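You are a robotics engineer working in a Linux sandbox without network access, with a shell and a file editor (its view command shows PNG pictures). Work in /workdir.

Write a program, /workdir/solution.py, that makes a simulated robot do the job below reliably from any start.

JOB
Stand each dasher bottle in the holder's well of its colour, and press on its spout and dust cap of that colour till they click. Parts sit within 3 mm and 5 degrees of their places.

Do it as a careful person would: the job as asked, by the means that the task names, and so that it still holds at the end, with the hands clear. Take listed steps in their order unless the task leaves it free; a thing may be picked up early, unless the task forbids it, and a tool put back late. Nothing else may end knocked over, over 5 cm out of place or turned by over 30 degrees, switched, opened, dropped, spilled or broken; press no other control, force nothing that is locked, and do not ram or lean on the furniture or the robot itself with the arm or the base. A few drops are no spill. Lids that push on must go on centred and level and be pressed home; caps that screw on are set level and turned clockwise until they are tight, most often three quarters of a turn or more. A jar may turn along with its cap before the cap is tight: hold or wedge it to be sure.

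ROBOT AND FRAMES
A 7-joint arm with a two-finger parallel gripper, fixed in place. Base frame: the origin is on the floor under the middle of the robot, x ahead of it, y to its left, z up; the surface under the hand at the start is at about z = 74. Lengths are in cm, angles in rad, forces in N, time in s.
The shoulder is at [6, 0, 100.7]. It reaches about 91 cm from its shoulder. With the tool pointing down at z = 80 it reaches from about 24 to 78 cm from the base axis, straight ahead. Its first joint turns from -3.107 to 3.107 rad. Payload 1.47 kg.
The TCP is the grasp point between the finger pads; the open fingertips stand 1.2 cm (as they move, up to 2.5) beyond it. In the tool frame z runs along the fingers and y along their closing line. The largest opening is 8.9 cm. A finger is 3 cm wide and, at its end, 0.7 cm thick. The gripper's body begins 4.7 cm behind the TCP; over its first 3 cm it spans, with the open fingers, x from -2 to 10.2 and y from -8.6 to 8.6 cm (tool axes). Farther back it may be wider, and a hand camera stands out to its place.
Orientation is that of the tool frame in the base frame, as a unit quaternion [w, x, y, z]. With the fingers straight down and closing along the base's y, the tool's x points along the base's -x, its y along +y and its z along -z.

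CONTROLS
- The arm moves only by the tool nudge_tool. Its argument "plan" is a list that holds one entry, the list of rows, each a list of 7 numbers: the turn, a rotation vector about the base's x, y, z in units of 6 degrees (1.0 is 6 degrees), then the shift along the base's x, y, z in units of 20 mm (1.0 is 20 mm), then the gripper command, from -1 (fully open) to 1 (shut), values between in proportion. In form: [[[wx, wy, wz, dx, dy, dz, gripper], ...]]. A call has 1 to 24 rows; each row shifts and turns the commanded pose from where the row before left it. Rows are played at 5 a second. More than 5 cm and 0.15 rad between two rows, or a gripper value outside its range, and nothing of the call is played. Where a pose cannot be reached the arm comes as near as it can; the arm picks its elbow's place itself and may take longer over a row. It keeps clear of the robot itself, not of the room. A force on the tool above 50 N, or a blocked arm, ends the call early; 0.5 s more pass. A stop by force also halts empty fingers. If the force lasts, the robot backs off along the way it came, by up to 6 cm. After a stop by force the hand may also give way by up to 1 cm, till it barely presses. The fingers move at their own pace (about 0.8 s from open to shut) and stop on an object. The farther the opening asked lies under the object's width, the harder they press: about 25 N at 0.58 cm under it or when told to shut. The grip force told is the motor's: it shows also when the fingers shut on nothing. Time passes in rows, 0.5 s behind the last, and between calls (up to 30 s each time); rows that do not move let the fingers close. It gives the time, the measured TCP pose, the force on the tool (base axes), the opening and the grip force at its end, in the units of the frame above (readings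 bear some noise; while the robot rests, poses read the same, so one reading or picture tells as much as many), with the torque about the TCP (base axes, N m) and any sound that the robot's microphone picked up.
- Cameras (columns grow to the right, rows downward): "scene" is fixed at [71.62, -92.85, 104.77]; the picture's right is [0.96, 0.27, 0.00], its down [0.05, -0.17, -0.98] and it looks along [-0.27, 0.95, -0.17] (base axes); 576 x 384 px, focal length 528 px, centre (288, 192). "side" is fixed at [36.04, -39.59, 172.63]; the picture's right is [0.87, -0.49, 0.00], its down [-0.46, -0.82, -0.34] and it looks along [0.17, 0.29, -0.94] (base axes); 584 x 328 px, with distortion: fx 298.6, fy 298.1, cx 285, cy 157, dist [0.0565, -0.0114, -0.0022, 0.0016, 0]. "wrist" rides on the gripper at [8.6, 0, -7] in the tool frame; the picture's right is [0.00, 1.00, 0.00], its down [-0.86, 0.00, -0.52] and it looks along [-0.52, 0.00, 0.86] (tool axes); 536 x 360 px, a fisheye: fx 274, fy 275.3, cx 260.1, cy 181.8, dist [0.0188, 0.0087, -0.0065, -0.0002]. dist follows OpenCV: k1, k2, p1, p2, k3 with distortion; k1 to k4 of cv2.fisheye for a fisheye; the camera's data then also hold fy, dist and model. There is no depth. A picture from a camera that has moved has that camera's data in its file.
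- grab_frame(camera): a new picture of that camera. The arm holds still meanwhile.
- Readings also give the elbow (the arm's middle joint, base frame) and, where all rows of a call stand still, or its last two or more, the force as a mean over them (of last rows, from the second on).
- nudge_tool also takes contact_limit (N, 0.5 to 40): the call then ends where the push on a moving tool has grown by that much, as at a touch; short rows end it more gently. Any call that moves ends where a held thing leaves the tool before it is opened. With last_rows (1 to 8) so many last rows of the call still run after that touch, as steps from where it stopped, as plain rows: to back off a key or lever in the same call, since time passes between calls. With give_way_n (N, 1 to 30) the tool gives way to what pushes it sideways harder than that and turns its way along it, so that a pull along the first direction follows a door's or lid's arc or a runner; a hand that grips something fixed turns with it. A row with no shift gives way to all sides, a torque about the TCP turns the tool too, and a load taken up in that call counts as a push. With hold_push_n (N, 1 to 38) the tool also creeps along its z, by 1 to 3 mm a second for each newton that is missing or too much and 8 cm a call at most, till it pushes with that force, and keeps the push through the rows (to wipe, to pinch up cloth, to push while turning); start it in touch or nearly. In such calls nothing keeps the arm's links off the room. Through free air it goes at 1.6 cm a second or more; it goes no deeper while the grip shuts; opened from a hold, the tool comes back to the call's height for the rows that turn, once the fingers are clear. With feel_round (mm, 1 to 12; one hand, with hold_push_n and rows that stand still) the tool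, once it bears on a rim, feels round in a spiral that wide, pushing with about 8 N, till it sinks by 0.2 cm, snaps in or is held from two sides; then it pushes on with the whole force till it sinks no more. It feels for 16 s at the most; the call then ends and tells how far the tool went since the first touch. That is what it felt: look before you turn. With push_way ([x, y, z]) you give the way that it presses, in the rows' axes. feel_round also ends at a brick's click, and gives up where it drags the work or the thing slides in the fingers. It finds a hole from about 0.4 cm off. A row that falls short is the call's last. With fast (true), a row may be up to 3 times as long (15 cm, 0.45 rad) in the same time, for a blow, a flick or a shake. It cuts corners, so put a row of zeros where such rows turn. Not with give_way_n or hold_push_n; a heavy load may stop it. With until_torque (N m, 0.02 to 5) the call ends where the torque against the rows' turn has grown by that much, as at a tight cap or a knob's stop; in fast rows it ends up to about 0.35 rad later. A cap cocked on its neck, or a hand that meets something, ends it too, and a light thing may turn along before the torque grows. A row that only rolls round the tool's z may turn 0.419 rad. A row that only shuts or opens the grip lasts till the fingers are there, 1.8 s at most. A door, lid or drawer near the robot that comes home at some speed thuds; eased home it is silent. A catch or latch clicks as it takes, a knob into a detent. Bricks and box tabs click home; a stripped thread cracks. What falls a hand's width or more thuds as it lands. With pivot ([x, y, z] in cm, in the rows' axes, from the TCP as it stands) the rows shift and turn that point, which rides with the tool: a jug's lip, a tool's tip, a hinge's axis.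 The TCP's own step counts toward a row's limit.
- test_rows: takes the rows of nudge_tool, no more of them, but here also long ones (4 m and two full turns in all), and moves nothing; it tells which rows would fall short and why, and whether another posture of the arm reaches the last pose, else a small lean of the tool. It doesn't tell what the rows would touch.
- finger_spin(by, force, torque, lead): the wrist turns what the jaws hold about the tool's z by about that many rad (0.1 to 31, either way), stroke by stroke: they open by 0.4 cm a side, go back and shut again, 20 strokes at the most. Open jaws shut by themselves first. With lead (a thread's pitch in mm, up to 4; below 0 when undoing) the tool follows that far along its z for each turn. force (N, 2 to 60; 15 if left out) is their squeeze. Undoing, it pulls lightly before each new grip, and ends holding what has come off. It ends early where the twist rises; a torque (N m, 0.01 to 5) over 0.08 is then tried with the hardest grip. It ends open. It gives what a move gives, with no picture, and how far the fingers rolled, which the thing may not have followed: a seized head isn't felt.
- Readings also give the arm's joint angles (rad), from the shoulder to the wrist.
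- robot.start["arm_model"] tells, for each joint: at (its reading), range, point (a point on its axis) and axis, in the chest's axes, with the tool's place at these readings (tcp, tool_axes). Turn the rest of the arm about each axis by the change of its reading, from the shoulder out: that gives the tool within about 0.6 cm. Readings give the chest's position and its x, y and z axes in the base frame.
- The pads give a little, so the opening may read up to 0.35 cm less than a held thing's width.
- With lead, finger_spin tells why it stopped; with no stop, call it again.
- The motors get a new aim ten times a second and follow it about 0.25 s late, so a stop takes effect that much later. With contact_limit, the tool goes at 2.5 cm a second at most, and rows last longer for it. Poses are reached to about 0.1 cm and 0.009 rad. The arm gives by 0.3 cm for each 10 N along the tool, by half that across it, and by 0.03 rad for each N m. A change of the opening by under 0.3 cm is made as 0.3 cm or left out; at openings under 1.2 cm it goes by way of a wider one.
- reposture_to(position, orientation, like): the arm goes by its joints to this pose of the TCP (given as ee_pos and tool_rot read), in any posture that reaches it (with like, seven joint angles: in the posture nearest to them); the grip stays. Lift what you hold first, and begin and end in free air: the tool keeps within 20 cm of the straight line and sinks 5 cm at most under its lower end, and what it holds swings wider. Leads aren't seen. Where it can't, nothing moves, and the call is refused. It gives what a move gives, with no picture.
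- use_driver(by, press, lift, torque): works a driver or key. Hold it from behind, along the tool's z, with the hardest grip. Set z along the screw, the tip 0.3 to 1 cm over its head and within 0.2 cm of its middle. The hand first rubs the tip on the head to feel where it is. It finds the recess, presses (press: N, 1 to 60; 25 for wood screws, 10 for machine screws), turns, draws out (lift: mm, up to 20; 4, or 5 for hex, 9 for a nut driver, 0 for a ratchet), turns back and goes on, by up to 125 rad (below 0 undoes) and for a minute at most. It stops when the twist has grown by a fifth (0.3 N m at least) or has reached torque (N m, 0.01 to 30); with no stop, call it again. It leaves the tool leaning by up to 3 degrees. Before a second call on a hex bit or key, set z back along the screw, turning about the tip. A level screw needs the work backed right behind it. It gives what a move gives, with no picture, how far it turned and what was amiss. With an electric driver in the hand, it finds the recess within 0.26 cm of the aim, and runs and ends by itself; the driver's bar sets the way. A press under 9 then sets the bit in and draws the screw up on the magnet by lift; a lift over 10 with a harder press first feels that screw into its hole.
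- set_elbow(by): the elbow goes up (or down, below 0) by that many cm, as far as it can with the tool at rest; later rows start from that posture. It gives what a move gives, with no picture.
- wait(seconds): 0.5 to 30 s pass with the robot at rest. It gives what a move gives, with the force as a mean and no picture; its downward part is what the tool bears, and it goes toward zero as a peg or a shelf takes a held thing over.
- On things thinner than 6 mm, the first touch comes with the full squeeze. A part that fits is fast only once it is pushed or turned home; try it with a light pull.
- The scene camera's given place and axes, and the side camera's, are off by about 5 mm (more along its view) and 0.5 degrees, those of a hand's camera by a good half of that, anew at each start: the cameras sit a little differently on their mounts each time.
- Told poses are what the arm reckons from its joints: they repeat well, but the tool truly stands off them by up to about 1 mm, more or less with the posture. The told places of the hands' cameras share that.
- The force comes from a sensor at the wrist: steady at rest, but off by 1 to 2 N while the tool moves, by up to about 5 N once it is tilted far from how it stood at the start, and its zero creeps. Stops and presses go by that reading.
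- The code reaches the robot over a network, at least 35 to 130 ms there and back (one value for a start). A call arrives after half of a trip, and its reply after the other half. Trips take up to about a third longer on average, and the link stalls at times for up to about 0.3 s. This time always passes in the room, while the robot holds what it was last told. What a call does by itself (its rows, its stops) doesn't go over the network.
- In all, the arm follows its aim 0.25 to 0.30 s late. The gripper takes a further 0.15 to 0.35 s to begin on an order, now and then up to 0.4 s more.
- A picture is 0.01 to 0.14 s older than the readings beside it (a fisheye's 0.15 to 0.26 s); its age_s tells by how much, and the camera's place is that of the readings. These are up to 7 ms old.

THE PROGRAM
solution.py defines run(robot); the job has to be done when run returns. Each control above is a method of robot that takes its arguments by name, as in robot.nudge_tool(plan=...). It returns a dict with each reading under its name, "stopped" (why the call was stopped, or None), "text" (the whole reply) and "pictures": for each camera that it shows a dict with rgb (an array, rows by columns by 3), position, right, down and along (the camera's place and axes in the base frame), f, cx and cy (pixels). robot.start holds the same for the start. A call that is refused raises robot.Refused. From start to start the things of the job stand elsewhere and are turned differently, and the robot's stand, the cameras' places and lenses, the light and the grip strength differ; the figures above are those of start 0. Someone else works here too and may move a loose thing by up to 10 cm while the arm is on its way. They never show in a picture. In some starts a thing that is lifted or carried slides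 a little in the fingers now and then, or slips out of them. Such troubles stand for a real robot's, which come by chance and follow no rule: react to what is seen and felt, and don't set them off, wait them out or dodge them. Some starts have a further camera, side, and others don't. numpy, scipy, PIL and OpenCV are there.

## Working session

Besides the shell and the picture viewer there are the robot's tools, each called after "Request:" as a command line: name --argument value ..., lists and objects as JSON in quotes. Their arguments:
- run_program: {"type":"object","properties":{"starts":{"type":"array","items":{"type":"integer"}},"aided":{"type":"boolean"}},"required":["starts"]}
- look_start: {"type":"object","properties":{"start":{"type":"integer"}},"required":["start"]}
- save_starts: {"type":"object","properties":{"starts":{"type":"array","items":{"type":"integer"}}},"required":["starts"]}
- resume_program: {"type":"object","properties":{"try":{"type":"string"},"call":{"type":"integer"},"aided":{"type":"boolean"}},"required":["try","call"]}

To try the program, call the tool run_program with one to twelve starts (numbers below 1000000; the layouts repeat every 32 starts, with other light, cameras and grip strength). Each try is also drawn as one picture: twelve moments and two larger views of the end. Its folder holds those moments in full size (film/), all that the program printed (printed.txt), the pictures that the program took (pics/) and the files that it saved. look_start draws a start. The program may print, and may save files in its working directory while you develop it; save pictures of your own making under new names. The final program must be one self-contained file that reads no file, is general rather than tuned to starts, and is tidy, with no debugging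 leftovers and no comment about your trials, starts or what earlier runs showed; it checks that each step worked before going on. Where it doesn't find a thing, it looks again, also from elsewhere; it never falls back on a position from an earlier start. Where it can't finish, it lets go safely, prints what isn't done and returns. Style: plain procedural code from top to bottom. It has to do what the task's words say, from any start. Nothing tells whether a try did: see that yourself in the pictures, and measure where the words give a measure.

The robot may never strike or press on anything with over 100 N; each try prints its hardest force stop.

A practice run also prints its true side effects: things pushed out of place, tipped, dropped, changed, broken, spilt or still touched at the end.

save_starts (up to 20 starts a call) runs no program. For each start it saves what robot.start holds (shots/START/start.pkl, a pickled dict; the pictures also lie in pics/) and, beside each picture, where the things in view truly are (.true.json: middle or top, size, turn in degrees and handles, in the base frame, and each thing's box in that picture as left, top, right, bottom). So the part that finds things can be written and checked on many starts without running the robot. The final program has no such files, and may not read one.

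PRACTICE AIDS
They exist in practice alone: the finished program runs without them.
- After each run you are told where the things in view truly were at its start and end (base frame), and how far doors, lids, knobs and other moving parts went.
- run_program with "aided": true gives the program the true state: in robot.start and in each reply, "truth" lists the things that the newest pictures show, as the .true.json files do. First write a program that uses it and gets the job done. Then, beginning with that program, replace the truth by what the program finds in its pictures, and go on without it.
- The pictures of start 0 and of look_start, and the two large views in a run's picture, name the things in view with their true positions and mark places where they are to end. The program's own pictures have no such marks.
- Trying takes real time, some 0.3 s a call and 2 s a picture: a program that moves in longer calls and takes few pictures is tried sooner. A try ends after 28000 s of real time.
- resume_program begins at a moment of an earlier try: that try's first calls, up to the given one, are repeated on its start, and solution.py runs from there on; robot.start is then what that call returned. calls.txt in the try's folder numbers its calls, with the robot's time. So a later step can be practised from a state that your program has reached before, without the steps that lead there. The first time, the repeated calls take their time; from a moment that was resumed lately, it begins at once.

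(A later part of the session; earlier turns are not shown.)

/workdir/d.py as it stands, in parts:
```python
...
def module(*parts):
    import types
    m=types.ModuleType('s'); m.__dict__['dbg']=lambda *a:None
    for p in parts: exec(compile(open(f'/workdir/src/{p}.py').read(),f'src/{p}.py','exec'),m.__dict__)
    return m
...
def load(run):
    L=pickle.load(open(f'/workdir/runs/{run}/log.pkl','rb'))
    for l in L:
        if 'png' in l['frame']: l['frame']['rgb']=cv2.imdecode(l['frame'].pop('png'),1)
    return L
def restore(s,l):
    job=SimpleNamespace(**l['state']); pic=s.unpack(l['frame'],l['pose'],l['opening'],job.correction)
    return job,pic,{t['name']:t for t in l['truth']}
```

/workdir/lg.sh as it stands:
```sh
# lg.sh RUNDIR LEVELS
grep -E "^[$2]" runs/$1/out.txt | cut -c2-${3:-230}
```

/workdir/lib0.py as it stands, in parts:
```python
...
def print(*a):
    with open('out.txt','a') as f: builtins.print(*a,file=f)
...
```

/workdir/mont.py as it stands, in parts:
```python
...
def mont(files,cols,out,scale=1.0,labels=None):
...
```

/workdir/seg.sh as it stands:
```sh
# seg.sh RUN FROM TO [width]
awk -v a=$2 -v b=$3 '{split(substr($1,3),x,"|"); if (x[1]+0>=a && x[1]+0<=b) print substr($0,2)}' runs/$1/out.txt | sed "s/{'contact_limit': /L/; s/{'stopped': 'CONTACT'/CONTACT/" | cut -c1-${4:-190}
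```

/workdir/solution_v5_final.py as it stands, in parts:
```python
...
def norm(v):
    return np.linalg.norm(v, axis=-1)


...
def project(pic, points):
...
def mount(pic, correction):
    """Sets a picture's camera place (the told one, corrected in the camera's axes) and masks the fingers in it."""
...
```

Request:
run_program --starts '[24,25,29]' --aided true

```text
start 24: the program ran to its end; ended at 1624 s after 852 calls; force stops 0; side effects: none; picture: runs/026_start24/film.png
truly, at the start (base frame, cm): red dasher bottle middle [23.0, 35.4, 79.2], turned -164.0 degrees; yellow dasher bottle middle [33.1, 61.5, 79.2], turned 77.0 degrees; green dasher bottle middle [49.5, 64.5, 79.2], turned -71.0 degrees; blue dasher bottle middle [25.7, 61.2, 79.2], turned 17.0 degrees; purple dasher bottle middle [24.9, 69.4, 79.2], turned -21.0 degrees; red spout middle [34.4, 71.0, 75.3], turned 108.0 degrees; red dust cap middle [50.4, 34.8, 74.8], turned -119.0 degrees; yellow spout middle [58.0, 37.8, 75.3], turned -31.0 degrees; yellow dust cap middle [14.2, 64.8, 74.8], turned 43.0 degrees; green spout middle [15.2, 31.1, 75.3], turned -79.0 degrees; green dust cap middle [42.7, 63.5, 74.8], turned -4.0 degrees; blue spout middle [47.5, 51.4, 78.1], turned 125.0 degrees; blue dust cap middle [51.6, 41.8, 74.8], turned 148.0 degrees; purple spout middle [13.5, 57.5, 75.3], turned -87.0 degrees; purple dust cap middle [15.6, 37.5, 74.8], turned 147.0 degrees; spout block middle [33.5, 42.7, 75.3], turned 0.0 degrees
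truly, at the end (base frame, cm): red dasher bottle middle [20.0, 52.1, 80.2], turned -149.0 degrees; yellow dasher bottle middle [26.8, 51.9, 80.2], turned 77.0 degrees; green dasher bottle middle [33.4, 51.9, 80.2], turned -71.0 degrees; blue dasher bottle middle [40.3, 52.0, 80.2], turned 2.0 degrees; purple dasher bottle middle [24.9, 69.4, 79.2], turned -21.0 degrees; red spout middle [34.2, 67.7, 75.3], turned 98.0 degrees; red dust cap middle [50.4, 34.8, 74.8], turned -119.0 degrees; yellow spout middle [26.8, 51.9, 86.9], turned 77.0 degrees; yellow dust cap middle [30.0, 62.5, 74.8], turned 97.0 degrees; green spout middle [33.4, 51.9, 86.9], turned -112.0 degrees; green dust cap middle [20.1, 62.5, 74.8], turned 83.0 degrees; blue spout middle [47.5, 51.4, 78.1], turned 125.0 degrees; blue dust cap middle [51.6, 41.8, 74.8], turned 148.0 degrees; purple spout middle [13.5, 57.5, 75.3], turned -87.0 degrees; purple dust cap middle [15.6, 37.5, 74.8], turned 147.0 degrees; spout block middle [33.5, 42.7, 75.3], turned 0.0 degrees
The blue spout was not picked up.
The blue spout was not picked up.
The blue spout was not picked up.
The blue spout was not picked up.
The blue spout was not picked up.
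The blue spout was not picked up.
The blue spout was not picked up.
The blue spout was not picked up.
The yellow spout was not picked up.
Not done: purple bottle, red spout, blue spout, purple spout, red dust cap, yellow dust cap, green dust cap, blue dust cap, purple dust cap

start 25: the program ran to its end; ended at 1088 s after 547 calls; force stops 0; side effects: none; picture: runs/026_start25/film.png
truly, at the start (base frame, cm): red dasher bottle middle [78.2, 6.5, 79.2], turned -131.0 degrees; yellow dasher bottle middle [43.0, 5.8, 79.2], turned -171.0 degrees; green dasher bottle middle [72.9, -20.3, 79.2], turned -169.0 degrees; blue dasher bottle middle [65.8, 26.6, 79.2], turned -86.0 degrees; purple dasher bottle middle [60.0, 20.6, 79.2], turned 157.0 degrees; red spout middle [58.0, 7.6, 77.2], turned -134.0 degrees; red dust cap middle [49.7, -6.1, 74.8], turned -12.0 degrees; yellow spout middle [62.3, -18.5, 75.3], turned -164.0 degrees; yellow dust cap middle [57.2, -13.6, 74.8], turned 18.0 degrees; green spout middle [89.5, -2.5, 75.3], turned 47.0 degrees; green dust cap middle [54.1, -18.3, 74.8], turned -17.0 degrees; blue spout middle [82.6, -15.3, 75.3], turned 169.0 degrees; blue dust cap middle [71.1, -13.1, 74.8], turned -138.0 degrees; purple spout middle [39.1, 0.5, 75.3], turned -125.0 degrees; purple dust cap middle [46.8, -2.2, 74.8], turned -125.0 degrees
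truly, at the end (base frame, cm): red dasher bottle middle [54.4, 12.1, 80.2], turned -116.0 degrees; yellow dasher bottle middle [43.0, 5.8, 79.2], turned -171.0 degrees; green dasher bottle middle [63.9, 2.4, 80.2], turned -139.0 degrees; blue dasher bottle middle [68.8, -2.4, 80.2], turned -117.0 degrees; purple dasher bottle middle [73.7, -7.2, 80.2], turned 127.0 degrees; red spout middle [58.0, 7.6, 77.2], turned -134.0 degrees; red dust cap middle [49.7, -6.1, 74.8], turned -12.0 degrees; yellow spout middle [62.3, -18.5, 75.3], turned -164.0 degrees; yellow dust cap middle [57.2, -13.6, 74.8], turned 18.0 degrees; green spout middle [63.9, 2.4, 86.9], turned 171.0 degrees; green dust cap middle [63.9, 2.4, 88.6], turned 156.0 degrees; blue spout middle [68.8, -2.4, 86.9], turned -80.0 degrees; blue dust cap middle [68.8, -2.4, 88.6], turned -82.0 degrees; purple spout middle [73.7, -7.2, 86.9], turned -98.0 degrees; purple dust cap middle [73.7, -7.2, 88.6], turned -82.0 degrees; spout block middle [57.4, -4.1, 75.3], turned -45.0 degrees
The red spout was not picked up.
The red spout was not picked up.
The red spout was not picked up.
The red spout was not picked up.
The red spout was not picked up.
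The red spout was not picked up.
The red spout was not picked up.
The red spout was not picked up.
Not done: yellow bottle, red spout, yellow spout, red dust cap, yellow dust cap

start 29: the program ran to its end; ended at 1151 s after 655 calls; force stops 0; side effects: none; picture: runs/026_start29/film.png
truly, at the start (base frame, cm): red dasher bottle middle [79.7, 5.7, 79.2], turned 110.0 degrees; yellow dasher bottle middle [65.9, 21.5, 79.2], turned -38.0 degrees; green dasher bottle middle [70.6, 17.2, 79.2], turned -49.0 degrees; blue dasher bottle middle [65.5, 11.0, 79.2], turned 79.0 degrees; purple dasher bottle middle [75.5, 12.0, 79.2], turned -131.0 degrees; red spout middle [53.8, -17.3, 75.3], turned -82.0 degrees; red dust cap middle [63.6, -22.3, 74.8], turned 15.0 degrees; yellow spout middle [82.7, -4.0, 75.3], turned 5.0 degrees; yellow dust cap middle [41.5, 17.6, 74.8], turned 72.0 degrees; green spout middle [56.4, 10.4, 78.1], turned -19.0 degrees; green dust cap middle [66.5, -15.5, 74.8], turned 33.0 degrees; blue spout middle [40.1, 0.0, 75.3], turned -60.0 degrees; blue dust cap middle [47.9, -8.8, 74.8], turned -54.0 degrees; purple spout middle [39.6, 9.4, 75.3], turned 97.0 degrees; purple dust cap middle [71.2, -11.8, 74.8], turned 95.0 degrees; spout block middle [53.9, -0.6, 75.3], turned -45.0 degrees
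truly, at the end (base frame, cm): red dasher bottle middle [50.8, 15.6, 80.2], turned 124.0 degrees; yellow dasher bottle middle [55.6, 10.8, 80.2], turned -53.0 degrees; green dasher bottle middle [60.6, 6.0, 80.2], turned -50.0 degrees; blue dasher bottle middle [65.2, 1.1, 80.2], turned 64.0 degrees; purple dasher bottle middle [70.0, -3.6, 80.2], turned -147.0 degrees; red spout middle [50.8, 15.6, 86.9], turned 67.0 degrees; red dust cap middle [50.8, 15.6, 88.6], turned 72.0 degrees; yellow spout middle [55.6, 10.8, 86.9], turned -143.0 degrees; yellow dust cap middle [55.6, 10.8, 88.6], turned 97.0 degrees; green spout middle [60.6, 6.0, 86.9], turned 10.0 degrees; green dust cap middle [60.6, 6.0, 88.6], turned -100.0 degrees; blue spout middle [65.2, 1.1, 86.9], turned -110.0 degrees; blue dust cap middle [65.2, 1.1, 88.6], turned 174.0 degrees; purple spout middle [70.0, -3.6, 86.9], turned -116.0 degrees; purple dust cap middle [71.2, -11.8, 74.8], turned 95.0 degrees; spout block middle [53.9, -0.6, 75.3], turned -45.0 degrees
The purple dust cap was not picked up.
The yellow dust cap was not picked up.
The yellow dust cap was not picked up.
The purple dust cap was not picked up.
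The purple dust cap was not picked up.
The purple dust cap was not picked up.
The purple dust cap was not picked up.
The purple dust cap was not picked up.
The purple dust cap was not picked up.
The purple dust cap was not picked up.
Not done: purple dust cap
```

```bash
cd /workdir; echo == 29; grep -n "purple dust cap" runs/026_start29/out.txt | head -12 | cut -c1-200; sh lg.sh 026_start29 0 170 | sed -E 's/[yrgbp][sdb]:\.[4-9][0-9]*(e\.[0-4])? ?//g' | head -70
```

```text
== 29
184:2[119|239]    gone? purple dust cap 1.0 1.0
211:2[137|276]    gone? purple dust cap 1.0 1.0
241:2[157|314]    gone? purple dust cap 1.0 1.0
300:2[199|408]    gone? purple dust cap 1.0 1.0
435:1[301|604] inspect purple dust cap match 0.75 at [ 71.05 -11.86  74.82] tilt 94 ERR [-0.15 -0.06  0.02] truetilt 94
438:2[301|604]    gone? purple dust cap 1.0 1.0
439:0[301|604] PLAN purple dust cap slant -75 w=1.7 open=3.5 cost=1.2
559:2[383|727]    gone? purple dust cap 1.0 1.0
592:2[407|772]    gone? purple dust cap 1.0 1.0
625:1[433|822] inspect purple dust cap match 0.75 at [ 71.05 -11.87  74.82] tilt 94 ERR [-0.15 -0.07  0.02] truetilt 94
626:2[433|822]    gone? purple dust cap 1.0 1.0
627:0[433|822] PLAN purple dust cap slant 75 w=1.7 open=3.5 cost=2.7
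[28|39] SURVEY 
[31|62] PLAN green spout slant 15 w=0.65 open=2.5 cost=1.2 SHIFT to [72.39  5.26 74.  ] cost 0.6
[39|74] IN HAND green spout offset(tool) [-0.12  0.06  0.41] dtilt -10 z 85.5 nudge_tool
[40|75] IN HAND green spout offset(tool) [-0.19  0.08  0.43] dtilt 11 z 85.49 nudge_tool
[43|84] TRUTH MOVED green spout [72.4, 5.2, 77.1] -> [73.0, 5.4, 77.0] tilt 0
[49|97] PLAN blue bottle slant 0 w=2.3 open=4.1 cost=0.0
[66|132] PLAN yellow bottle slant 0 w=2.3 open=4.1 cost=0.1
[83|166] PLAN green bottle slant 0 w=2.3 open=4.1 cost=0.1
[100|201] PLAN purple bottle slant 15 w=2.3 open=4.1 cost=0.2
[119|239] PLAN red bottle slant 15 w=2.3 open=4.1 cost=0.4
[137|276] PLAN green spout slant 0 w=2.6 open=4.4 cost=0.1
[157|314] PLAN red spout slant -60 w=2.6 open=4.4 cost=1.0
[177|354] PLAN purple spout slant -75 w=2.6 open=4.4 cost=3.2
[199|408] PLAN yellow spout site 3.05 turn 90 lean 15 across 0.55 w=6.1 open=7.9 cost=2.1 SHIFT to [65.93 19.63 75.3 ] cost 0.2
[218|442] PLAN yellow spout slant 60 w=2.6 open=4.4 cost=1.1
[238|484] PLAN blue spout slant -105 w=2.6 open=4.4 cost=0.3 SHIFT to [66.47 13.87 75.3 ] cost 0.4
[250|507] IN HAND blue spout offset(tool) [ 0.31 -0.04 -0.12] dtilt 1 z 76.94 nudge_tool
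[257|521] PLAN blue spout slant -60 w=2.6 open=4.4 cost=0.9
[277|559] PLAN blue dust cap slant 60 w=1.6 open=3.4 cost=0.6
[301|604] PLAN purple dust cap slant -75 w=1.7 open=3.5 cost=1.2
[306|614] TAKE FAILED
[323|637] SURVEY 
[326|644] PLAN yellow dust cap site 3.0 turn 180 lean 0 across 0 w=1.55 open=3.4 cost=1.2 SHIFT to [65.32 14.07 74.95] cost 0.1
[333|654] TAKE FAILED
[350|675] SURVEY 
[353|681] PLAN yellow dust cap slant 60 w=1.6 open=2.5 cost=2.0
[360|690] TRUTH MOVED yellow dust cap [41.5, 17.6, 74.8] -> [41.4, 11.1, 74.8] tilt 92
[363|698] TAKE FAILED
[380|720] SURVEY 
[383|727] PLAN green dust cap slant -75 w=1.7 open=3.5 cost=1.6
[400|760] IN HAND green dust cap offset(tool) [ 0.28 -0.01  0.24] dtilt -1 z 89.72 nudge_tool
[407|772] PLAN red dust cap slant 75 w=1.7 open=3.5 cost=1.6
[425|807] IN HAND red dust cap offset(tool) [-0.32 -0.01  0.08] dtilt 0 z 89.66 nudge_tool
[433|822] PLAN purple dust cap slant 75 w=1.7 open=3.5 cost=2.7
[440|833] TAKE FAILED
[457|855] SURVEY 
[460|860] PLAN purple dust cap slant -75 w=1.7 open=3.5 cost=3.2
[465|869] TAKE FAILED
[482|892] SURVEY 
[485|897] PLAN yellow dust cap slant 75 w=1.7 open=3.5 cost=3.9
[503|932] IN HAND yellow dust cap offset(tool) [-0.31 -0.05  0.15] dtilt -1 z 89.69 nudge_tool
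[511|946] PLAN purple dust cap slant 75 w=1.7 open=3.5 cost=4.4
[518|957] TAKE FAILED
[535|980] SURVEY 
[538|985] PLAN purple dust cap slant -75 w=1.7 open=3.5 cost=5.2
[543|994] TAKE FAILED
[560|1018] SURVEY 
[563|1022] PLAN purple dust cap slant 75 w=1.7 open=3.5 cost=6.3
[570|1033] TAKE FAILED
[587|1055] SURVEY 
[590|1059] PLAN purple dust cap slant -75 w=1.7 open=3.5 cost=7.2
[595|1068] TAKE FAILED
[612|1093] SURVEY 
[615|1097] PLAN purple dust cap slant 75 w=1.7 open=3.5 cost=8.3
[622|1108] TAKE FAILED
[639|1130] SURVEY 
[654|1149] SURVEY 
[655|1151] END real 1098 surveys 12 pics 114 tries [1, 1, 1, 1, 1, 1, 2, 2, 2, 1, 1, 3, 1, 1, 8] left ['purple dust cap']
```

```bash
cd /workdir; echo == 24; sh seg.sh 026_start24 25 75 200 | grep -v "^\[[0-9|]*\] PIC" | head -60
```

```text
== 24
[25|31] travel [35.13 49.77 96.49] rise 0 drop 0 [ 0.75 -0.02  0.19  2.22  0.64  0.74 -1.92] [ 1.13  0.22 -0.03  1.84 -0.22  0.9   1.53]
[26|31]    . repos  [35.09, 49.84, 96.54] F [-0.6, 0.5, 0.2] w 8.87 0.0 
[28|37] rings [33.51 51.98 77.6   0.  ] [ 0.03 -0.   -0.35] [-0.15  0.44 -0.16]
[28|37] block 0.77 [33.51 42.78 76.6   3.14]
[28|37] SURVEY rb:.53e.2 yb:.61e.2 gb:.59e.2 bb:.58e.2 pb:.62e.3 rs:.53e.1 ys:.64e.2 gs:.49e.3 bs:.59e.1 ps:.42e.2 rd:.73e.2 yd:.68e.1 gd:.77e.0 bd:.74e.1 pd:.78e.1
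[28|37] travel [38.69 40.55 96.95] rise 0 drop 0 [ 1.13  0.22 -0.04  1.83 -0.21  0.91  1.52] [ 1.01 -0.12 -0.24  2.55 -0.62 -0.11  0.52]
[29|37]    . repos  [38.69, 40.52, 97.0] F [-0.7, 1.0, -0.2] w 8.87 0.0 
[31|60] inspect blue spout match 0.64 at [46.88 50.59 80.65] tilt 0 ERR [-0.62 -0.81  2.55] truetilt 0
[31|60]    gone? yellow bottle 1.0 1.0
[31|60]    gone? green bottle 1.0 0.68
[31|60]    gone? yellow spout 1.0 0.82
[31|60]    gone? blue spout 1.0 1.0
[31|60]    gone? red dust cap 0.0 0.99
[31|60]    gone? green dust cap 1.0 1.0
[31|60]    gone? blue dust cap 1.0 1.0
[31|60] PLAN blue spout slant 0 w=2.6 open=4.4 cost=0.0 SHIFT to [55.01 47.49 74.  ] cost 0.3
[32|60]    . nudge  [38.69, 40.55, 96.97] F [-0.5, 0.6, 0.2] w 4.39 0.1 
[32|62] travel [46.88 50.59 91.84] rise 0 drop 0 [ 1.02 -0.12 -0.24  2.56 -0.56 -0.11  0.46] [ 0.89  0.68 -0.    1.22  0.    1.24 -0.16]
[33|62]    . repos  [46.86, 50.63, 91.81] F [-0.4, 0.5, 0.0] w 4.39 0.0 
[34|64]    . nudge L5} [46.9, 50.59, 87.79] F [-0.4, 0.4, -0.2] w 4.39 0.1 
[36|68] hover blue spout match 0.05 at [47.19 50.25 80.65] tilt 0 ERR [-0.31 -1.15  2.55] truetilt 0
[37|68]    . nudge  [46.86, 50.56, 91.8] F [-0.4, 0.2, 0.3] w 4.39 0.2 
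[37|70] TAKE FAILED
[37|70] travel [ 23.61  37.21 104.04] rise 0 drop 0 [ 0.88  0.68  0.02  1.22 -0.01  1.24 -0.15] [ 1.09 -0.53 -0.06  2.47  0.32  0.81 -1.11]
[38|70]    . repos  [23.58, 37.17, 104.02] F [-0.5, 0.1, 0.2] w 4.39 0.1 
[39|72]    . nudge  [23.61, 37.19, 104.02] F [-0.5, 0.1, 0.3] w 8.87 0.1 
[41|74] travel [ 20.48  54.21 106.53] rise 0 drop 0 [ 1.06 -0.53 -0.04  2.47  0.34  0.82 -1.12] [ 1.35  0.01  0.    1.88 -0.16  0.91  0.06]
[42|74]    . repos  [20.41, 54.27, 106.52] F [-0.8, 0.2, 0.2] w 8.87 0.0 
[44|78] travel [ 30.18  52.73 102.31] rise 0 drop 0 [ 1.26  0.    0.1   1.88 -0.17  0.91  0.07] [ 1.3   0.3  -0.02  1.55 -0.39  1.26  1.54]
[45|78]    . repos  [30.21, 52.78, 102.28] F [-1.1, 0.9, -0.2] w 8.87 0.0 
[47|82] travel [ 45.92  55.12 107.15] rise 0 drop 0 [ 1.29  0.3  -0.01  1.55 -0.39  1.26  1.55] [ 0.9   0.57  0.03  1.03  0.07  1.29 -0.01]
[48|82]    . repos  [45.89, 55.15, 107.17] F [-0.7, 0.6, 0.1] w 8.87 0.1 
[50|86] travel [ 47.01  36.9  103.8 ] rise 0 drop 0 [0.89 0.57 0.05 1.02 0.05 1.3  0.  ] [ 0.57  0.11 -0.02  1.81  0.57  1.13 -1.21]
[51|86]    . repos  [47.03, 36.88, 103.77] F [-1.0, 0.8, -0.3] w 8.87 0.1 
[53|90] block 0.78 [33.51 42.78 76.6   0.  ]
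[53|90] SURVEY rb:.53e.2 yb:.60e.2 gb:.57e.2 bb:.58e.2 pb:.62e.3 rs:.53e.3 ys:.62e.2 gs:.50e.3 bs:.59e.1 ps:.43e.2 rd:.76e.1 yd:.68e.1 gd:.77e.0 bd:.75e.1 pd:.78e.1
[53|90] travel [38.66 40.54 96.95] rise 0 drop 0 [ 0.53  0.11  0.02  1.81  0.57  1.13 -1.21] [ 1.01 -0.12 -0.24  2.55 -0.62 -0.11  0.52]
[54|90]    . repos  [38.64, 40.52, 97.01] F [-0.1, 0.5, 0.1] w 8.87 0.0 
[56|112] inspect blue spout match 0.63 at [46.9  50.61 80.65] tilt 0 ERR [-0.6  -0.79  2.55] truetilt 0
[56|112]    gone? yellow bottle 1.0 1.0
[56|112]    gone? green bottle 1.0 0.68
[56|112]    gone? yellow spout 1.0 0.86
[56|112]    gone? blue spout 1.0 1.0
[56|112]    gone? red dust cap 0.0 1.0
[56|112]    gone? green dust cap 1.0 1.0
[56|112]    gone? blue dust cap 1.0 1.0
[56|112] PLAN blue spout slant 0 w=2.6 open=4.4 cost=0.0 SHIFT to [55.01 47.49 74.  ] cost 0.3
[57|112]    . nudge  [38.64, 40.53, 96.94] F [-0.6, 0.6, -0.4] w 4.39 0.0 
[57|114] travel [46.9  50.61 91.84] rise 0 drop 0 [ 0.92 -0.12 -0.12  2.57 -0.47 -0.12  0.4 ] [ 0.89  0.68 -0.    1.21  0.    1.25 -0.16]
[58|114]    . repos  [46.9, 50.57, 91.84] F [-0.5, 0.7, -0.1] w 4.39 0.1 
[59|117]    . nudge L5} [46.91, 50.65, 87.84] F [-0.4, 0.5, 0.1] w 4.39 0.1 
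[61|120] hover blue spout match 0.04 at [47.07 50.27 80.65] tilt 0 ERR [-0.43 -1.13  2.55] truetilt 0
[62|120]    . nudge  [46.91, 50.67, 91.8] F [-0.9, 0.3, 0.2] w 4.39 0.0 
[62|122] TAKE FAILED
[62|122] travel [ 23.61  37.21 104.04] rise 0 drop 0 [ 0.86  0.68  0.05  1.22 -0.04  1.24 -0.13] [ 1.09 -0.53 -0.06  2.47  0.32  0.81 -1.11]
[63|122]    . repos  [23.6, 37.19, 104.04] F [-0.9, 0.7, 0.1] w 4.39 0.0 
[64|124]    . nudge  [23.6, 37.18, 104.03] F [-0.8, 0.4, 0.1] w 8.87 0.1 
[66|127] travel [ 20.48  54.21 106.53] rise 0 drop 0 [ 1.09 -0.53 -0.06  2.48  0.32  0.81 -1.11] [ 1.35  0.01  0.    1.88 -0.16  0.91  0.06]
[67|127]    . repos  [20.45, 54.27, 106.54] F [-1.1, 0.4, -0.1] w 8.87 0.1 
[69|131] travel [ 30.18  52.73 102.31] rise 0 drop 0 [ 1.26  0.    0.09  1.88 -0.17  0.91  0.07] [ 1.3   0.3  -0.02  1.55 -0.39  1.26  1.54]
```

```bash
cd /workdir; sh seg.sh 026_start29 301 306 200; sh seg.sh 026_start29 433 440 200;  sh seg.sh 026_start29 326 333 200; echo; echo == 25;  sh seg.sh 026_start25 28 40 200 | grep -v "gone?\|PIC"; echo; grep -E "PLAN|SURVEY|hover|inspect|TRUTH" runs/026_start24/out.txt | tail -75 | cut -c1-150 | sed -E 's/[yrgbp][sdb]:\.[4-9][0-9]*(e\.[0-4])? ?//g' | grep -v "^1.*ERR \[ *-\?0\.[0-3][0-9]* \+-\?0\.[0-3]" | head -50
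```

```text
[301|604] PIC 37
[301|604] inspect purple dust cap match 0.75 at [ 71.05 -11.86  74.82] tilt 94 ERR [-0.15 -0.06  0.02] truetilt 94
[301|604]    gone? red dust cap 1.0 1.0
[301|604]    gone? green dust cap 1.0 1.0
[301|604]    gone? purple dust cap 1.0 1.0
[301|604] PLAN purple dust cap slant -75 w=1.7 open=3.5 cost=1.2
[302|604]    . nudge  [65.98, -10.97, 95.17] F [0.6, 0.7, 0.8] w 3.47 0.0 
[302|606] travel [ 71.   -11.16  87.05] rise 0 drop 3 [-0.2   0.23  0.02  1.95 -0.    0.56  0.  ] [-0.02  0.68 -0.07  1.31 -0.32  1.12  1.56]
[303|606]    . repos  [71.02, -11.15, 90.08] F [0.1, -0.4, 0.3] w 3.47 0.1 
[304|609]    . nudge  [70.96, -11.14, 87.02] F [-0.4, -0.2, 0.5] w 3.47 0.0 
[305|610]    . nudge L5} [71.0, -11.12, 83.97] F [0.1, -0.2, 1.1] w 3.47 0.0 CONTACT}
[306|612]    . nudge  [70.94, -11.1, 87.91] F [-0.2, -0.4, 0.3] w 3.47 0.0 
[306|614] TAKE FAILED
[306|614] travel [ 41.84   3.19 103.85] rise 3 drop 0 [ 0.    0.7  -0.1   1.35 -0.3   1.07  1.57] [-0.19 -0.73  0.09  2.6   0.51  0.94 -1.27]
[433|822] PIC 61
[433|822] inspect purple dust cap match 0.75 at [ 71.05 -11.87  74.82] tilt 94 ERR [-0.15 -0.07  0.02] truetilt 94
[433|822]    gone? purple dust cap 1.0 1.0
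[433|822] PLAN purple dust cap slant 75 w=1.7 open=3.5 cost=2.7
[434|822]    . nudge  [66.01, -10.97, 95.2] F [0.9, 0.2, 1.1] w 3.52 0.0 
[434|824] travel [ 71.   -11.17  87.05] rise 0 drop 3 [-0.22  0.23  0.04  1.95 -0.01  0.56  0.01] [-0.04  0.68 -0.04  1.31 -0.34  1.12 -1.57]
[435|824]    . repos  [70.98, -11.14, 90.03] F [-0.2, -0.8, 0.2] w 3.52 0.0 
[436|827]    . nudge  [70.94, -11.25, 87.07] F [0.1, -0.4, 0.7] w 3.52 0.1 
[437|828]    . nudge L5} [70.99, -11.16, 83.08] F [0.1, -0.9, 0.6] w 3.52 0.0 
[439|831] PIC 62
[439|831] hover purple dust cap match 0.0 at [ 71.05 -11.87  74.82] tilt 94 ERR [-0.15 -0.07  0.02] truetilt 94
[440|831]    . nudge  [70.94, -11.2, 87.08] F [-0.2, -0.9, 0.0] w 3.52 0.0 
[440|833] TAKE FAILED
[440|833] travel [ 41.84   3.19 103.85] rise 3 drop 0 [-0.07  0.71 -0.    1.35 -0.37  1.07 -1.54] [-0.19 -0.73  0.09  2.6   0.51  0.94 -1.27]
[326|644] PIC 43
[326|644] inspect yellow dust cap match 0.59 at [41.3  17.54 74.82] tilt 94 ERR [-0.2  -0.06  0.02] truetilt 94
[326|644]    gone? yellow dust cap 1.0 1.0
[326|644] PLAN yellow dust cap site 3.0 turn 180 lean 0 across 0 w=1.55 open=3.4 cost=1.2 SHIFT to [65.32 14.07 74.95] cost 0.1
[327|644]    . nudge  [39.92, 16.88, 96.13] F [0.7, 0.3, 1.0] w 3.33 0.1 
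[327|646] travel [40.73 16.34 86.8 ] rise 0 drop 3 [ 0.43 -0.47  0.03  2.58  0.01  0.8  -0.01] [ 0.44 -0.23 -0.02  2.51  0.06  0.81 -0.75]
[328|646]    . repos  [40.76, 16.32, 89.83] F [0.5, 0.4, 0.8] w 3.33 0.1 
[329|648]    . nudge  [40.68, 16.3, 86.78] F [0.4, 0.2, 0.6] w 3.33 0.1 
[330|649]    . nudge L5} [40.72, 16.34, 82.8] F [0.4, 0.0, 0.9] w 3.33 0.1 
[332|652] PIC 44
[332|652] hover yellow dust cap match 0.67 at [41.4  17.51 74.82] tilt 94 ERR [-0.1  -0.09  0.02] truetilt 94
[333|652]    . nudge  [40.76, 16.26, 86.86] F [0.1, 0.1, 0.5] w 3.33 0.1 
[333|654] TAKE FAILED
[333|654] travel [ 41.84   3.19 103.85] rise 3 drop 0 [ 0.44 -0.17 -0.02  2.55  0.07  0.71 -0.76] [-0.19 -0.73  0.09  2.6   0.51  0.94 -1.27]

== 25
[28|36] rings [64.01  2.36 77.6   5.5 ] [-0.07 -0.25  0.61] [-0.47  0.26  0.09]
[28|36] block 0.8 [57.38 -4.26 76.6   2.36]
[28|36] SURVEY rb:.72e.1 yb:.69e.1 gb:.71e.1 bb:.55e.1 pb:.61e.0 rs:.48e1.2 ys:.68e.2 gs:.66e.3 bs:.60e.3 ps:.51e.2 rd:.79e.1 yd:.77e.1 gd:.73e.2 bd:.84e.2 pd:.77e.1
[28|36] travel [48.27  5.69 97.21] rise 0 drop 3 [ 0.12  0.3  -0.08  1.7  -0.15  1.    1.46] [ 0.13 -0.55  0.01  2.73  0.01  0.31 -0.01]
[29|36]    . repos  [48.26, 5.73, 100.23] F [-0.1, 0.9, 1.3] w 8.88 0.0 
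[30|61]    . nudge  [48.28, 5.73, 97.21] F [0.1, 0.8, 1.3] w 8.88 0.0 
[32|64] inspect red spout match 0.5 at [58.67  7.19 78.05] tilt 0 ERR [ 0.67 -0.41  0.85] truetilt 56
[32|64] PLAN red spout slant 0 w=0.65 open=2.5 cost=1.3 SHIFT to [68.98 12.25 74.  ] cost 0.0
[33|64]    . nudge  [48.24, 5.72, 97.18] F [0.1, 0.7, 1.5] w 2.44 0.1 
[33|66] travel [58.67  7.19 90.87] rise 3 drop 0 [ 0.14 -0.49 -0.    2.79  0.01  0.19 -0.01] [ 0.14  0.26 -0.01  1.89  0.    1.    0.13]
[34|66]    . nudge  [48.2, 5.7, 100.22] F [-0.5, 0.8, 1.2] w 2.44 0.0 
[35|67]    . repos  [58.65, 7.2, 90.89] F [0.2, 0.2, -0.2] w 2.44 0.0 
[36|68]    . nudge L5} [58.67, 7.16, 86.84] F [-0.1, -0.2, 0.2] w 2.44 0.1 
[38|72] hover red spout match 0.36 at [58.87  7.38 78.05] tilt 0 ERR [ 0.87 -0.22  0.85] truetilt 56
[39|72]    . nudge L5} [58.77, 7.3, 80.87] F [0.0, 0.0, 0.0] w 2.44 0.0 
[40|75]    . nudge  [58.77, 7.3, 80.87] F [-0.1, -0.1, -0.1] w 0.0 23.0 

0[361|734] PLAN red spout site 3.05 turn 270 lean 30 across 0 w=6.1 open=7.9 cost=1.5 SHIFT to [37.31 67.48 75.3 ] cost 1.0
0[380|770] PLAN red spout site 3.05 turn 270 lean 30 across 0 w=6.1 open=7.9 cost=1.5 SHIFT to [37.31 67.48 75.3 ] cost 1.0
1[386|779] hover red spout match 0.52 at [34.1  67.69 75.3 ] tilt 90 ERR [-0.    0.09 -0.  ] truetilt 91
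0[399|803] PLAN red spout site 3.05 turn 270 lean 30 across 0 w=6.1 open=7.9 cost=1.5 SHIFT to [37.31 67.48 75.3 ] cost 1.0
0[418|836] PLAN red spout site 3.05 turn 270 lean 30 across 0 w=6.1 open=7.9 cost=1.5 SHIFT to [37.31 67.48 75.3 ] cost 1.0
0[437|869] PLAN red spout site 3.05 turn 270 lean 30 across 0 w=6.1 open=7.9 cost=1.5 SHIFT to [37.31 67.48 75.3 ] cost 1.0
0[456|903] PLAN red spout site 3.05 turn 270 lean 30 across 0 w=6.1 open=7.9 cost=1.5 SHIFT to [37.31 67.48 75.3 ] cost 1.0
0[475|937] PLAN red spout site 3.05 turn 270 lean 30 across 0 w=6.1 open=7.9 cost=1.5 SHIFT to [37.31 67.48 75.3 ] cost 1.0
0[494|973] PLAN yellow spout slant -120 w=2.6 open=4.4 cost=0.4 SHIFT to [58.66 35.5  75.3 ] cost 1.2
1[500|985] hover yellow spout match 0.49 at [65.1  42.61 75.3 ] tilt 90 ERR [-0.    0.21  0.  ] truetilt 91
0[513|1010] PLAN yellow spout slant 75 w=2.6 open=4.4 cost=1.6
0[534|1051] PLAN yellow dust cap slant 105 w=1.8 open=3.6 cost=0.3 SHIFT to [31.8  62.48 74.95] cost 1.1
1[554|1090] inspect yellow dust cap match 0.68 at [30.1  62.64 74.82] tilt 94 ERR [-0.   -0.06  0.02] truetilt 92
0[554|1090] PLAN yellow dust cap slant -105 w=1.8 open=3.6 cost=0.6 SHIFT to [31.8  62.48 74.95] cost 1.1
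0[573|1123] PLAN yellow dust cap slant -105 w=1.8 open=3.6 cost=0.6 SHIFT to [31.8  62.48 74.95] cost 1.1
1[592|1156] inspect yellow dust cap match 0.69 at [30.   62.48 74.82] tilt 94 ERR [-0.   -0.02  0.02] truetilt 92
0[592|1156] PLAN yellow dust cap slant -105 w=1.8 open=3.6 cost=0.6 SHIFT to [31.8  62.48 74.95] cost 1.1
0[611|1189] PLAN yellow dust cap slant -105 w=1.8 open=3.6 cost=0.6 SHIFT to [31.8  62.48 74.95] cost 1.1
0[630|1221] PLAN yellow dust cap slant -105 w=1.8 open=3.6 cost=0.5 SHIFT to [31.8  62.48 74.95] cost 1.1
0[649|1253] PLAN yellow dust cap slant -105 w=1.8 open=3.6 cost=0.6 SHIFT to [31.8  62.48 74.95] cost 1.1
0[668|1287] PLAN yellow dust cap slant -105 w=1.8 open=3.6 cost=0.6 SHIFT to [31.8  62.48 74.95] cost 1.1
0[687|1322] PLAN green dust cap slant 120 w=1.8 open=3.6 cost=0.4 SHIFT to [18.21 62.48 74.95] cost 1.7
0[706|1360] PLAN green dust cap slant 105 w=1.8 open=3.6 cost=0.4 SHIFT to [18.21 62.48 74.95] cost 0.8
0[725|1395] PLAN green dust cap slant 105 w=1.8 open=3.6 cost=0.4 SHIFT to [18.21 62.48 74.95] cost 0.8
0[744|1429] PLAN green dust cap slant 105 w=1.8 open=3.6 cost=0.4 SHIFT to [18.21 62.48 74.95] cost 0.8
0[763|1463] PLAN green dust cap slant 105 w=1.8 open=3.6 cost=0.4 SHIFT to [18.21 62.48 74.95] cost 0.8
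0[782|1496] PLAN green dust cap slant 105 w=1.8 open=3.6 cost=0.4 SHIFT to [18.21 62.48 74.95] cost 0.8
0[801|1530] PLAN green dust cap slant 105 w=1.8 open=3.6 cost=0.4 SHIFT to [18.21 62.48 74.95] cost 0.8
1[807|1540] hover green dust cap match 0.64 at [19.96 62.5  74.82] tilt 94 ERR [-0.14  0.    0.02] truetilt 92
0[820|1566] PLAN green dust cap slant 105 w=1.8 open=3.6 cost=0.4 SHIFT to [18.21 62.48 74.95] cost 0.8
0[851|1615] SURVEY 
```

Request:
save_starts --starts '[20,23,24,25,27,29,31,57,89,121,56,88,52,55,59,61,63]'

```text
shots/20: start.pkl, pics/000_scene.true.json, pics/000_wrist.true.json, pics/000_side.true.json
shots/23: start.pkl, pics/000_scene.true.json, pics/000_wrist.true.json, pics/000_side.true.json
shots/24: start.pkl, pics/000_scene.true.json, pics/000_wrist.true.json, pics/000_side.true.json
shots/25: start.pkl, pics/000_scene.true.json, pics/000_wrist.true.json, pics/000_side.true.json
shots/27: start.pkl, pics/000_scene.true.json, pics/000_wrist.true.json, pics/000_side.true.json
shots/29: start.pkl, pics/000_scene.true.json, pics/000_wrist.true.json, pics/000_side.true.json
shots/31: start.pkl, pics/000_scene.true.json, pics/000_wrist.true.json, pics/000_side.true.json
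shots/57: start.pkl, pics/000_scene.true.json, pics/000_wrist.true.json, pics/000_side.true.json
shots/89: start.pkl, pics/000_scene.true.json, pics/000_wrist.true.json, pics/000_side.true.json
shots/121: start.pkl, pics/000_scene.true.json, pics/000_wrist.true.json, pics/000_side.true.json
shots/56: start.pkl, pics/000_scene.true.json, pics/000_wrist.true.json, pics/000_side.true.json
shots/88: start.pkl, pics/000_scene.true.json, pics/000_wrist.true.json, pics/000_side.true.json
shots/52: start.pkl, pics/000_scene.true.json, pics/000_wrist.true.json, pics/000_side.true.json
shots/55: start.pkl, pics/000_scene.true.json, pics/000_wrist.true.json, pics/000_side.true.json
shots/59: start.pkl, pics/000_scene.true.json, pics/000_wrist.true.json, pics/000_side.true.json
shots/61: start.pkl, pics/000_scene.true.json, pics/000_wrist.true.json, pics/000_side.true.json
shots/63: start.pkl, pics/000_scene.true.json, pics/000_wrist.true.json, pics/000_side.true.json
```

```bash
cd /workdir; python3 - <<'EOF'
import glob,json,os
for d in sorted(glob.glob('shots/*'),key=lambda d:int(os.path.basename(d))):
    seen={}
    for f in glob.glob(d+'/pics/*.true.json'):
        j=json.load(open(f)); 
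        for t in (j if isinstance(j,list) else j.get('things',j.get('truth',[]))): seen[t['name']]=t
    odd=[(n,t['centre'],t.get('tilt')) for n,t in seen.items() if ('spout' in n and 'block' not in n and t['centre'][2]>75.6) or ('cap' in n and t['centre'][2]>75.1) or ('bottle' in n and abs(t['centre'][2]-79.2)>0.2)]
    print(os.path.basename(d),len(seen),odd)
EOF
```

```text
0 16 []
1 16 [('purple spout', [44.5, 36.0, 78.1], 0)]
2 16 []
3 15 [('green spout', [41.9, 36.6, 78.1], 0)]
4 16 [('purple dust cap', [20.2, 37.0, 75.8], 0)]
5 16 []
6 16 []
7 16 []
8 16 [('yellow spout', [57.4, 37.1, 78.1], 0), ('purple spout', [30.1, 36.5, 78.1], 0)]
9 16 []
10 16 [('green spout', [49.4, 24.8, 78.1], 0)]
11 16 []
12 16 []
13 16 []
14 15 []
15 15 [('blue spout', [32.9, 43.9, 77.9], 0)]
16 16 []
17 16 [('red spout', [34.4, 54.0, 78.1], 0)]
18 16 []
19 16 []
20 16 [('red spout', [63.4, -3.7, 78.1], 0)]
23 16 [('purple spout', [54.7, 42.0, 78.1], 0)]
24 16 [('blue spout', [47.5, 51.4, 78.1], 0)]
25 15 [('red spout', [58.0, 7.6, 77.2], 56)]
27 16 [('green spout', [44.3, 29.8, 78.1], 0)]
29 16 [('green spout', [56.4, 10.4, 78.1], 0)]
31 16 [('purple spout', [55.6, 32.4, 78.1], 0)]
52 16 [('red spout', [63.4, -3.7, 78.1], 0)]
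55 16 [('purple spout', [54.7, 42.0, 78.1], 0)]
56 16 [('blue spout', [47.5, 51.4, 78.1], 0)]
57 16 [('red spout', [58.0, 7.6, 77.2], 56)]
59 16 [('green spout', [44.3, 29.8, 78.1], 0)]
61 16 [('green spout', [56.4, 10.4, 78.1], 0)]
63 16 [('purple spout', [55.6, 32.4, 78.1], 0)]
88 16 [('blue spout', [47.5, 51.4, 78.1], 0)]
89 16 [('red spout', [58.0, 7.6, 77.2], 56)]
121 15 [('red spout', [58.0, 7.6, 77.2], 56)]
```

```bash
cd /workdir; ls runs/025_start24/pics | wc -l; ls runs/025_start24/pics | sed -n 1,60p | tr '\n' ' '; grep -n grab runs/025_start24/calls.txt | cut -d: -f2 | cut -d' ' -f1,2 | tr '\n' ';' | cut -c1-1500; cat mont.py
```

```text
198
000_scene.json 000_scene.png 000_side.json 000_side.png 000_wrist.json 000_wrist.png 005_wrist.json 005_wrist.png 008_wrist.json 008_wrist.png 012_wrist.json 012_wrist.png 015_wrist.json 015_wrist.png 019_wrist.json 019_wrist.png 023_wrist.json 023_wrist.png 026_wrist.json 026_wrist.png 030_wrist.json 030_wrist.png 034_wrist.json 034_wrist.png 038_wrist.json 038_wrist.png 044_wrist.json 044_wrist.png 050_wrist.json 050_wrist.png 054_wrist.json 054_wrist.png 058_wrist.json 058_wrist.png 062_wrist.json 062_wrist.png 065_wrist.json 065_wrist.png 069_wrist.json 069_wrist.png 075_wrist.json 075_wrist.png 081_wrist.json 081_wrist.png 084_wrist.json 084_wrist.png 088_wrist.json 088_wrist.png 091_wrist.json 091_wrist.png 095_wrist.json 095_wrist.png 099_wrist.json 099_wrist.png 105_wrist.json 105_wrist.png 110_wrist.json 110_wrist.png 114_wrist.json 114_wrist.png 4 5.8;7 9.1;10 12.8;13 16.4;16 20.4;19 24.3;22 28.0;25 31.2;28 37.3;31 67.5;36 75.6;41 82.4;44 86.0;47 89.9;50 93.9;53 97.6;56 120.9;61 129.1;66 136.2;69 139.8;72 143.7;75 147.8;78 151.4;81 175.9;86 184.3;91 191.2;94 194.9;97 198.8;100 202.9;103 206.5;106 230.1;111 238.1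;116 245.1;119 248.8;122 252.7;125 256.7;128 260.3;131 288.4;136 297.4;141 305.0;144 308.7;147 312.6;150 316.6;153 320.4;156 346.3;161 355.0;166 362.0;169 365.6;172 369.6;175 373.6;178 377.3;181 404.3;186 413.2;199 439.8;204 447.9;217 476.6;229 503.1;234 511.5;260 558.9;265 566.5;277 594.4;282 602.2;294 628.6;300 638.1;306 646.6;309 650.2;312 654.1;315 658.1;318 661.8;321 676.4;327 684.4;341 716.4;347 725.5;362 757.1;368 767.1;384 799.8;390 809.1;404 837.8;410 846.7;424 877.2;430 885.7;449 924.8;455 933.2;475 971.9;481 980.4;495 1009.7;501 1018.8;519 1058.7;525 1070.8;539 1102.7;545 1111.7;565 1152.7;568 1156.3;571 1160.2;574 1164.2;577 1167.9;
import sys,cv2,numpy as np
def mont(files,cols,out,scale=1.0,labels=None):
    ims=[cv2.imread(f) if isinstance(f,str) else f for f in files]
    h=max(i.shape[0] for i in ims); w=max(i.shape[1] for i in ims)
    rows=(len(ims)+cols-1)//cols
    M=np.zeros((rows*h,cols*w,3),np.uint8)
    for k,i in enumerate(ims):
        i=i.copy()
        if labels: cv2.putText(i,str(labels[k]),(5,18),0,0.6,(0,255,255),2)
        M[k//cols*h:k//cols*h+i.shape[0],k%cols*w:k%cols*w+i.shape[1]]=i
    if scale!=1: M=cv2.resize(M,None,fx=scale,fy=scale,interpolation=cv2.INTER_CUBIC if scale>1 else cv2.INTER_AREA)
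    cv2.imwrite(out,M)
if __name__=='__main__':
    mont(sys.argv[4:],int(sys.argv[2]),sys.argv[1],float(sys.argv[3]),[f.split('/')[-1][:-4] for f in sys.argv[4:]])
```

```bash
cd /workdir; export OMP_NUM_THREADS=1; ls runs/*/log.pkl | sed 's/runs.//; s/.log.pkl//' | tr '\n' ' '; cat > w1.py <<'EOF'
from d import *
s=module('p1','p2','p3','p4','p5','p6')
ims=[]
for run,colour,idx in (('026_start24','blue',[2,4,5,8,9,10]),('026_start25','red',[2,4,5,7,9,10])):
    L=load(run)
    for i in idx:
        job,pic,T=restore(s,L[i]); job=SimpleNamespace(**L[10]['state']); s.mount(pic,job.correction)
        c=np.array(T[colour+' spout']['centre']); uv=s.project(pic,c); half=int(274/np.linalg.norm(c-pic.position)*5)
        z=210/2/half; M=np.array([[z,0,105-uv[0]*z],[0,z,105-uv[1]*z]])
        ims.append(cv2.warpAffine(pic.rgb[:,:,::-1].copy(),M,(210,210),flags=cv2.INTER_CUBIC))
    print(T[colour+' spout'])
mont(ims,6,'v/w1.png')
EOF
python3 w1.py
```

```text
003_start0 004_start0 004_start1 004_start3 004_start4 005_start0 006_start0 007_start0 008_start0 008_start12 009_start1 009_start10 009_start11 009_start14 009_start15 009_start17 009_start18 009_start3 009_start4 009_start8 010_start0 011_start1 011_start10 011_start17 011_start3 011_start32 011_start4 013_start11 013_start12 013_start14 013_start15 014_start13 014_start16 014_start19 014_start2 014_start5 014_start6 014_start7 014_start9 016_start19 016_start2 016_start6 016_start9 017_start17 017_start19 017_start2 017_start5 017_start6 017_start8 018_start32 018_start33 018_start35 018_start36 018_start42 018_start44 018_start46 018_start50 019_start34 019_start37 019_start38 019_start39 019_start40 019_start41 019_start43 019_start45 019_start47 019_start48 019_start49 019_start51 022_start67 022_start70 022_start71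 022_start78 022_start80 022_start83 023_start64 023_start65 023_start66 023_start68 023_start71 023_start72 023_start73 023_start74 023_start75 023_start76 023_start79 023_start82 026_start24 026_start25 026_start29 {'name': 'blue spout', 'centre': [47.5, 51.4, 78.1], 'size': [2.6, 2.6, 6.1], 'yaw': 125.0, 'tilt': 0, 'foot_top_z': [75.0, 81.1]}
{'name': 'red spout', 'centre': [58.0, 7.6, 77.2], 'size': [2.6, 2.6, 6.1], 'yaw': -134.0, 'tilt': 56, 'foot_top_z': [74.0, 80.4]}
```

View /workdir/v/w1.png

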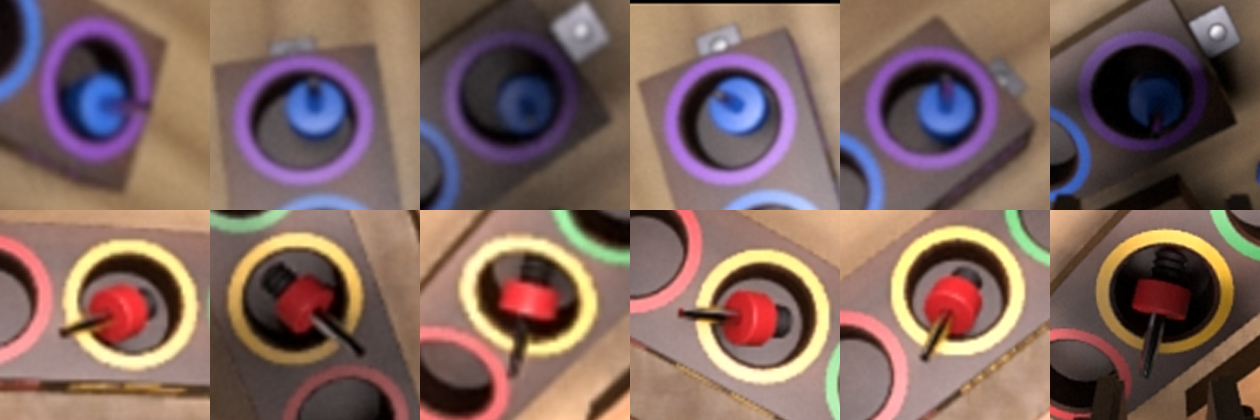

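```bash
cd /workdir; python3 - <<'EOF'
import glob,re
n=0
for f in sorted(glob.glob('runs/01[6-9]*/out.txt')+glob.glob('runs/02*/out.txt')):
    L=open(f).read().splitlines(); last=0
    for i,l in enumerate(L):
        if ' hover ' in l: n+=1
        if 'PLAN' in l: last=i
        if 'TAKE FAILED' in l and '026_start24' not in f and '026_start25' not in f:
            seg=L[last:i]; hv=[x for x in seg if ' hover ' in x]; mv=any('TRUTH MOVED' in x for x in L[last-12:i+8])
            ins=[x for x in L[last-14:last] if ' inspect ' in x]
            if not mv: print(f.split('/')[1],L[last].split('PLAN ')[1][:44],'| ins',ins and ins[-1].split('match')[1][:5],'| hov',hv and hv[0].split('match')[1][:5], hv and hv[0].split('ERR')[1][:22],'| calls after hover',len([x for x in seg[seg.index(hv[0]):] if ' . ' in x]) if hv else None,'CONTACT' if any('CONTACT' in x for x in seg) else '')
print(n)
EOF
```

```text
016_start19 blue bottle slant 0 w=2.3 open=4.1 cost=0.1 | ins  0.32 | hov [] [] | calls after hover None 
016_start19 blue bottle slant 0 w=2.3 open=4.1 cost=0.1 | ins  0.32 | hov [] [] | calls after hover None 
016_start19 blue bottle slant 0 w=2.3 open=4.1 cost=0.1 | ins  0.32 | hov [] [] | calls after hover None 
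016_start19 blue bottle slant 0 w=2.3 open=4.1 cost=0.1 | ins  0.32 | hov [] [] | calls after hover None 
016_start19 blue bottle slant 0 w=2.3 open=4.1 cost=0.2 | ins  0.32 | hov [] [] | calls after hover None 
016_start19 blue bottle slant 0 w=2.3 open=4.1 cost=0.2 | ins  0.33 | hov [] [] | calls after hover None 
016_start19 blue bottle slant 0 w=2.3 open=4.1 cost=0.2 | ins  0.33 | hov [] [] | calls after hover None 
016_start2 purple bottle slant 0 w=2.3 open=4.1 cost=0. | ins  0.38 | hov [] [] | calls after hover None 
016_start2 purple bottle slant 0 w=2.3 open=4.1 cost=0. | ins  0.38 | hov [] [] | calls after hover None 
016_start2 purple bottle slant 0 w=2.3 open=4.1 cost=0. | ins  0.4  | hov [] [] | calls after hover None 
016_start2 purple bottle slant 0 w=2.3 open=4.1 cost=0. | ins  0.41 | hov [] [] | calls after hover None 
016_start2 purple bottle slant 0 w=2.3 open=4.1 cost=0. | ins  0.38 | hov [] [] | calls after hover None 
016_start2 purple bottle slant 0 w=2.3 open=4.1 cost=0. | ins  0.39 | hov [] [] | calls after hover None 
016_start2 purple bottle slant 0 w=2.3 open=4.1 cost=0. | ins  0.38 | hov [] [] | calls after hover None 
017_start8 yellow bottle slant 0 w=2.3 open=4.1 cost=0. | ins  0.58 | hov  0.4   [ 0.38  0.19 -0.25] t | calls after hover 3 
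018_start35 green bottle slant 15 w=2.3 open=4.1 cost=0. | ins  0.73 | hov  0.26  [-0.01  0.2   0.05] t | calls after hover 3 
018_start46 green dust cap site 1.8 turn 270 lean 0 acro | ins  0.64 | hov  0.66  [ 0.24  0.02 -0.18] t | calls after hover 1 
019_start34 blue bottle slant 0 w=2.3 open=4.1 cost=0.1 | ins  0.65 | hov  0.45  [-0.06 -0.07  0.05] t | calls after hover 3 
019_start40 purple spout slant -105 w=2.6 open=4.4 cost= | ins  0.55 | hov  0.39  [-0.04  0.04 -0.3 ] t | calls after hover 3 
019_start48 red bottle slant 0 w=2.3 open=4.1 cost=0.2 | ins  0.73 | hov  0.59  [ 0.04 -0.05  0.05] t | calls after hover 3 
022_start71 blue bottle slant 0 w=2.3 open=4.1 cost=0.1 | ins  0.62 | hov  0.55  [ 0.07 -0.05  0.05] t | calls after hover 3 
022_start78 green dust cap site 1.8 turn 270 lean 0 acro | ins  0.66 | hov  0.71  [ 0.24  0.08 -0.18] t | calls after hover 1 
023_start71 blue dust cap slant 90 w=1.8 open=2.4 cost=4 | ins  0.77 | hov  0.63  [0.05 0.1  0.02] true | calls after hover 2 CONTACT
023_start71 blue dust cap slant -105 w=1.8 open=2.4 cost | ins  0.76 | hov  0.7   [-0.06  0.    0.02] t | calls after hover 2 CONTACT
026_start29 purple dust cap slant -75 w=1.7 open=3.5 cos | ins  0.75 | hov [] [] | calls after hover None CONTACT
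026_start29 yellow dust cap site 3.0 turn 180 lean 0 acr | ins  0.59 | hov  0.67  [-0.1  -0.09  0.02] t | calls after hover 1 
026_start29 purple dust cap slant 75 w=1.7 open=3.5 cost | ins  0.75 | hov  0.0   [-0.15 -0.07  0.02] t | calls after hover 1 
026_start29 purple dust cap slant -75 w=1.7 open=3.5 cos | ins  0.76 | hov [] [] | calls after hover None CONTACT
026_start29 purple dust cap slant 75 w=1.7 open=3.5 cost | ins  0.76 | hov  0.0   [-0.16 -0.07  0.02] t | calls after hover 1 
026_start29 purple dust cap slant -75 w=1.7 open=3.5 cos | ins  0.76 | hov [] [] | calls after hover None CONTACT
026_start29 purple dust cap slant 75 w=1.7 open=3.5 cost | ins  0.75 | hov  0.0   [-0.13 -0.07  0.02] t | calls after hover 1 
026_start29 purple dust cap slant -75 w=1.7 open=3.5 cos | ins  0.75 | hov [] [] | calls after hover None CONTACT
026_start29 purple dust cap slant 75 w=1.7 open=3.5 cost | ins  0.76 | hov  0.0   [-0.14 -0.06  0.02] t | calls after hover 1 
1032
```

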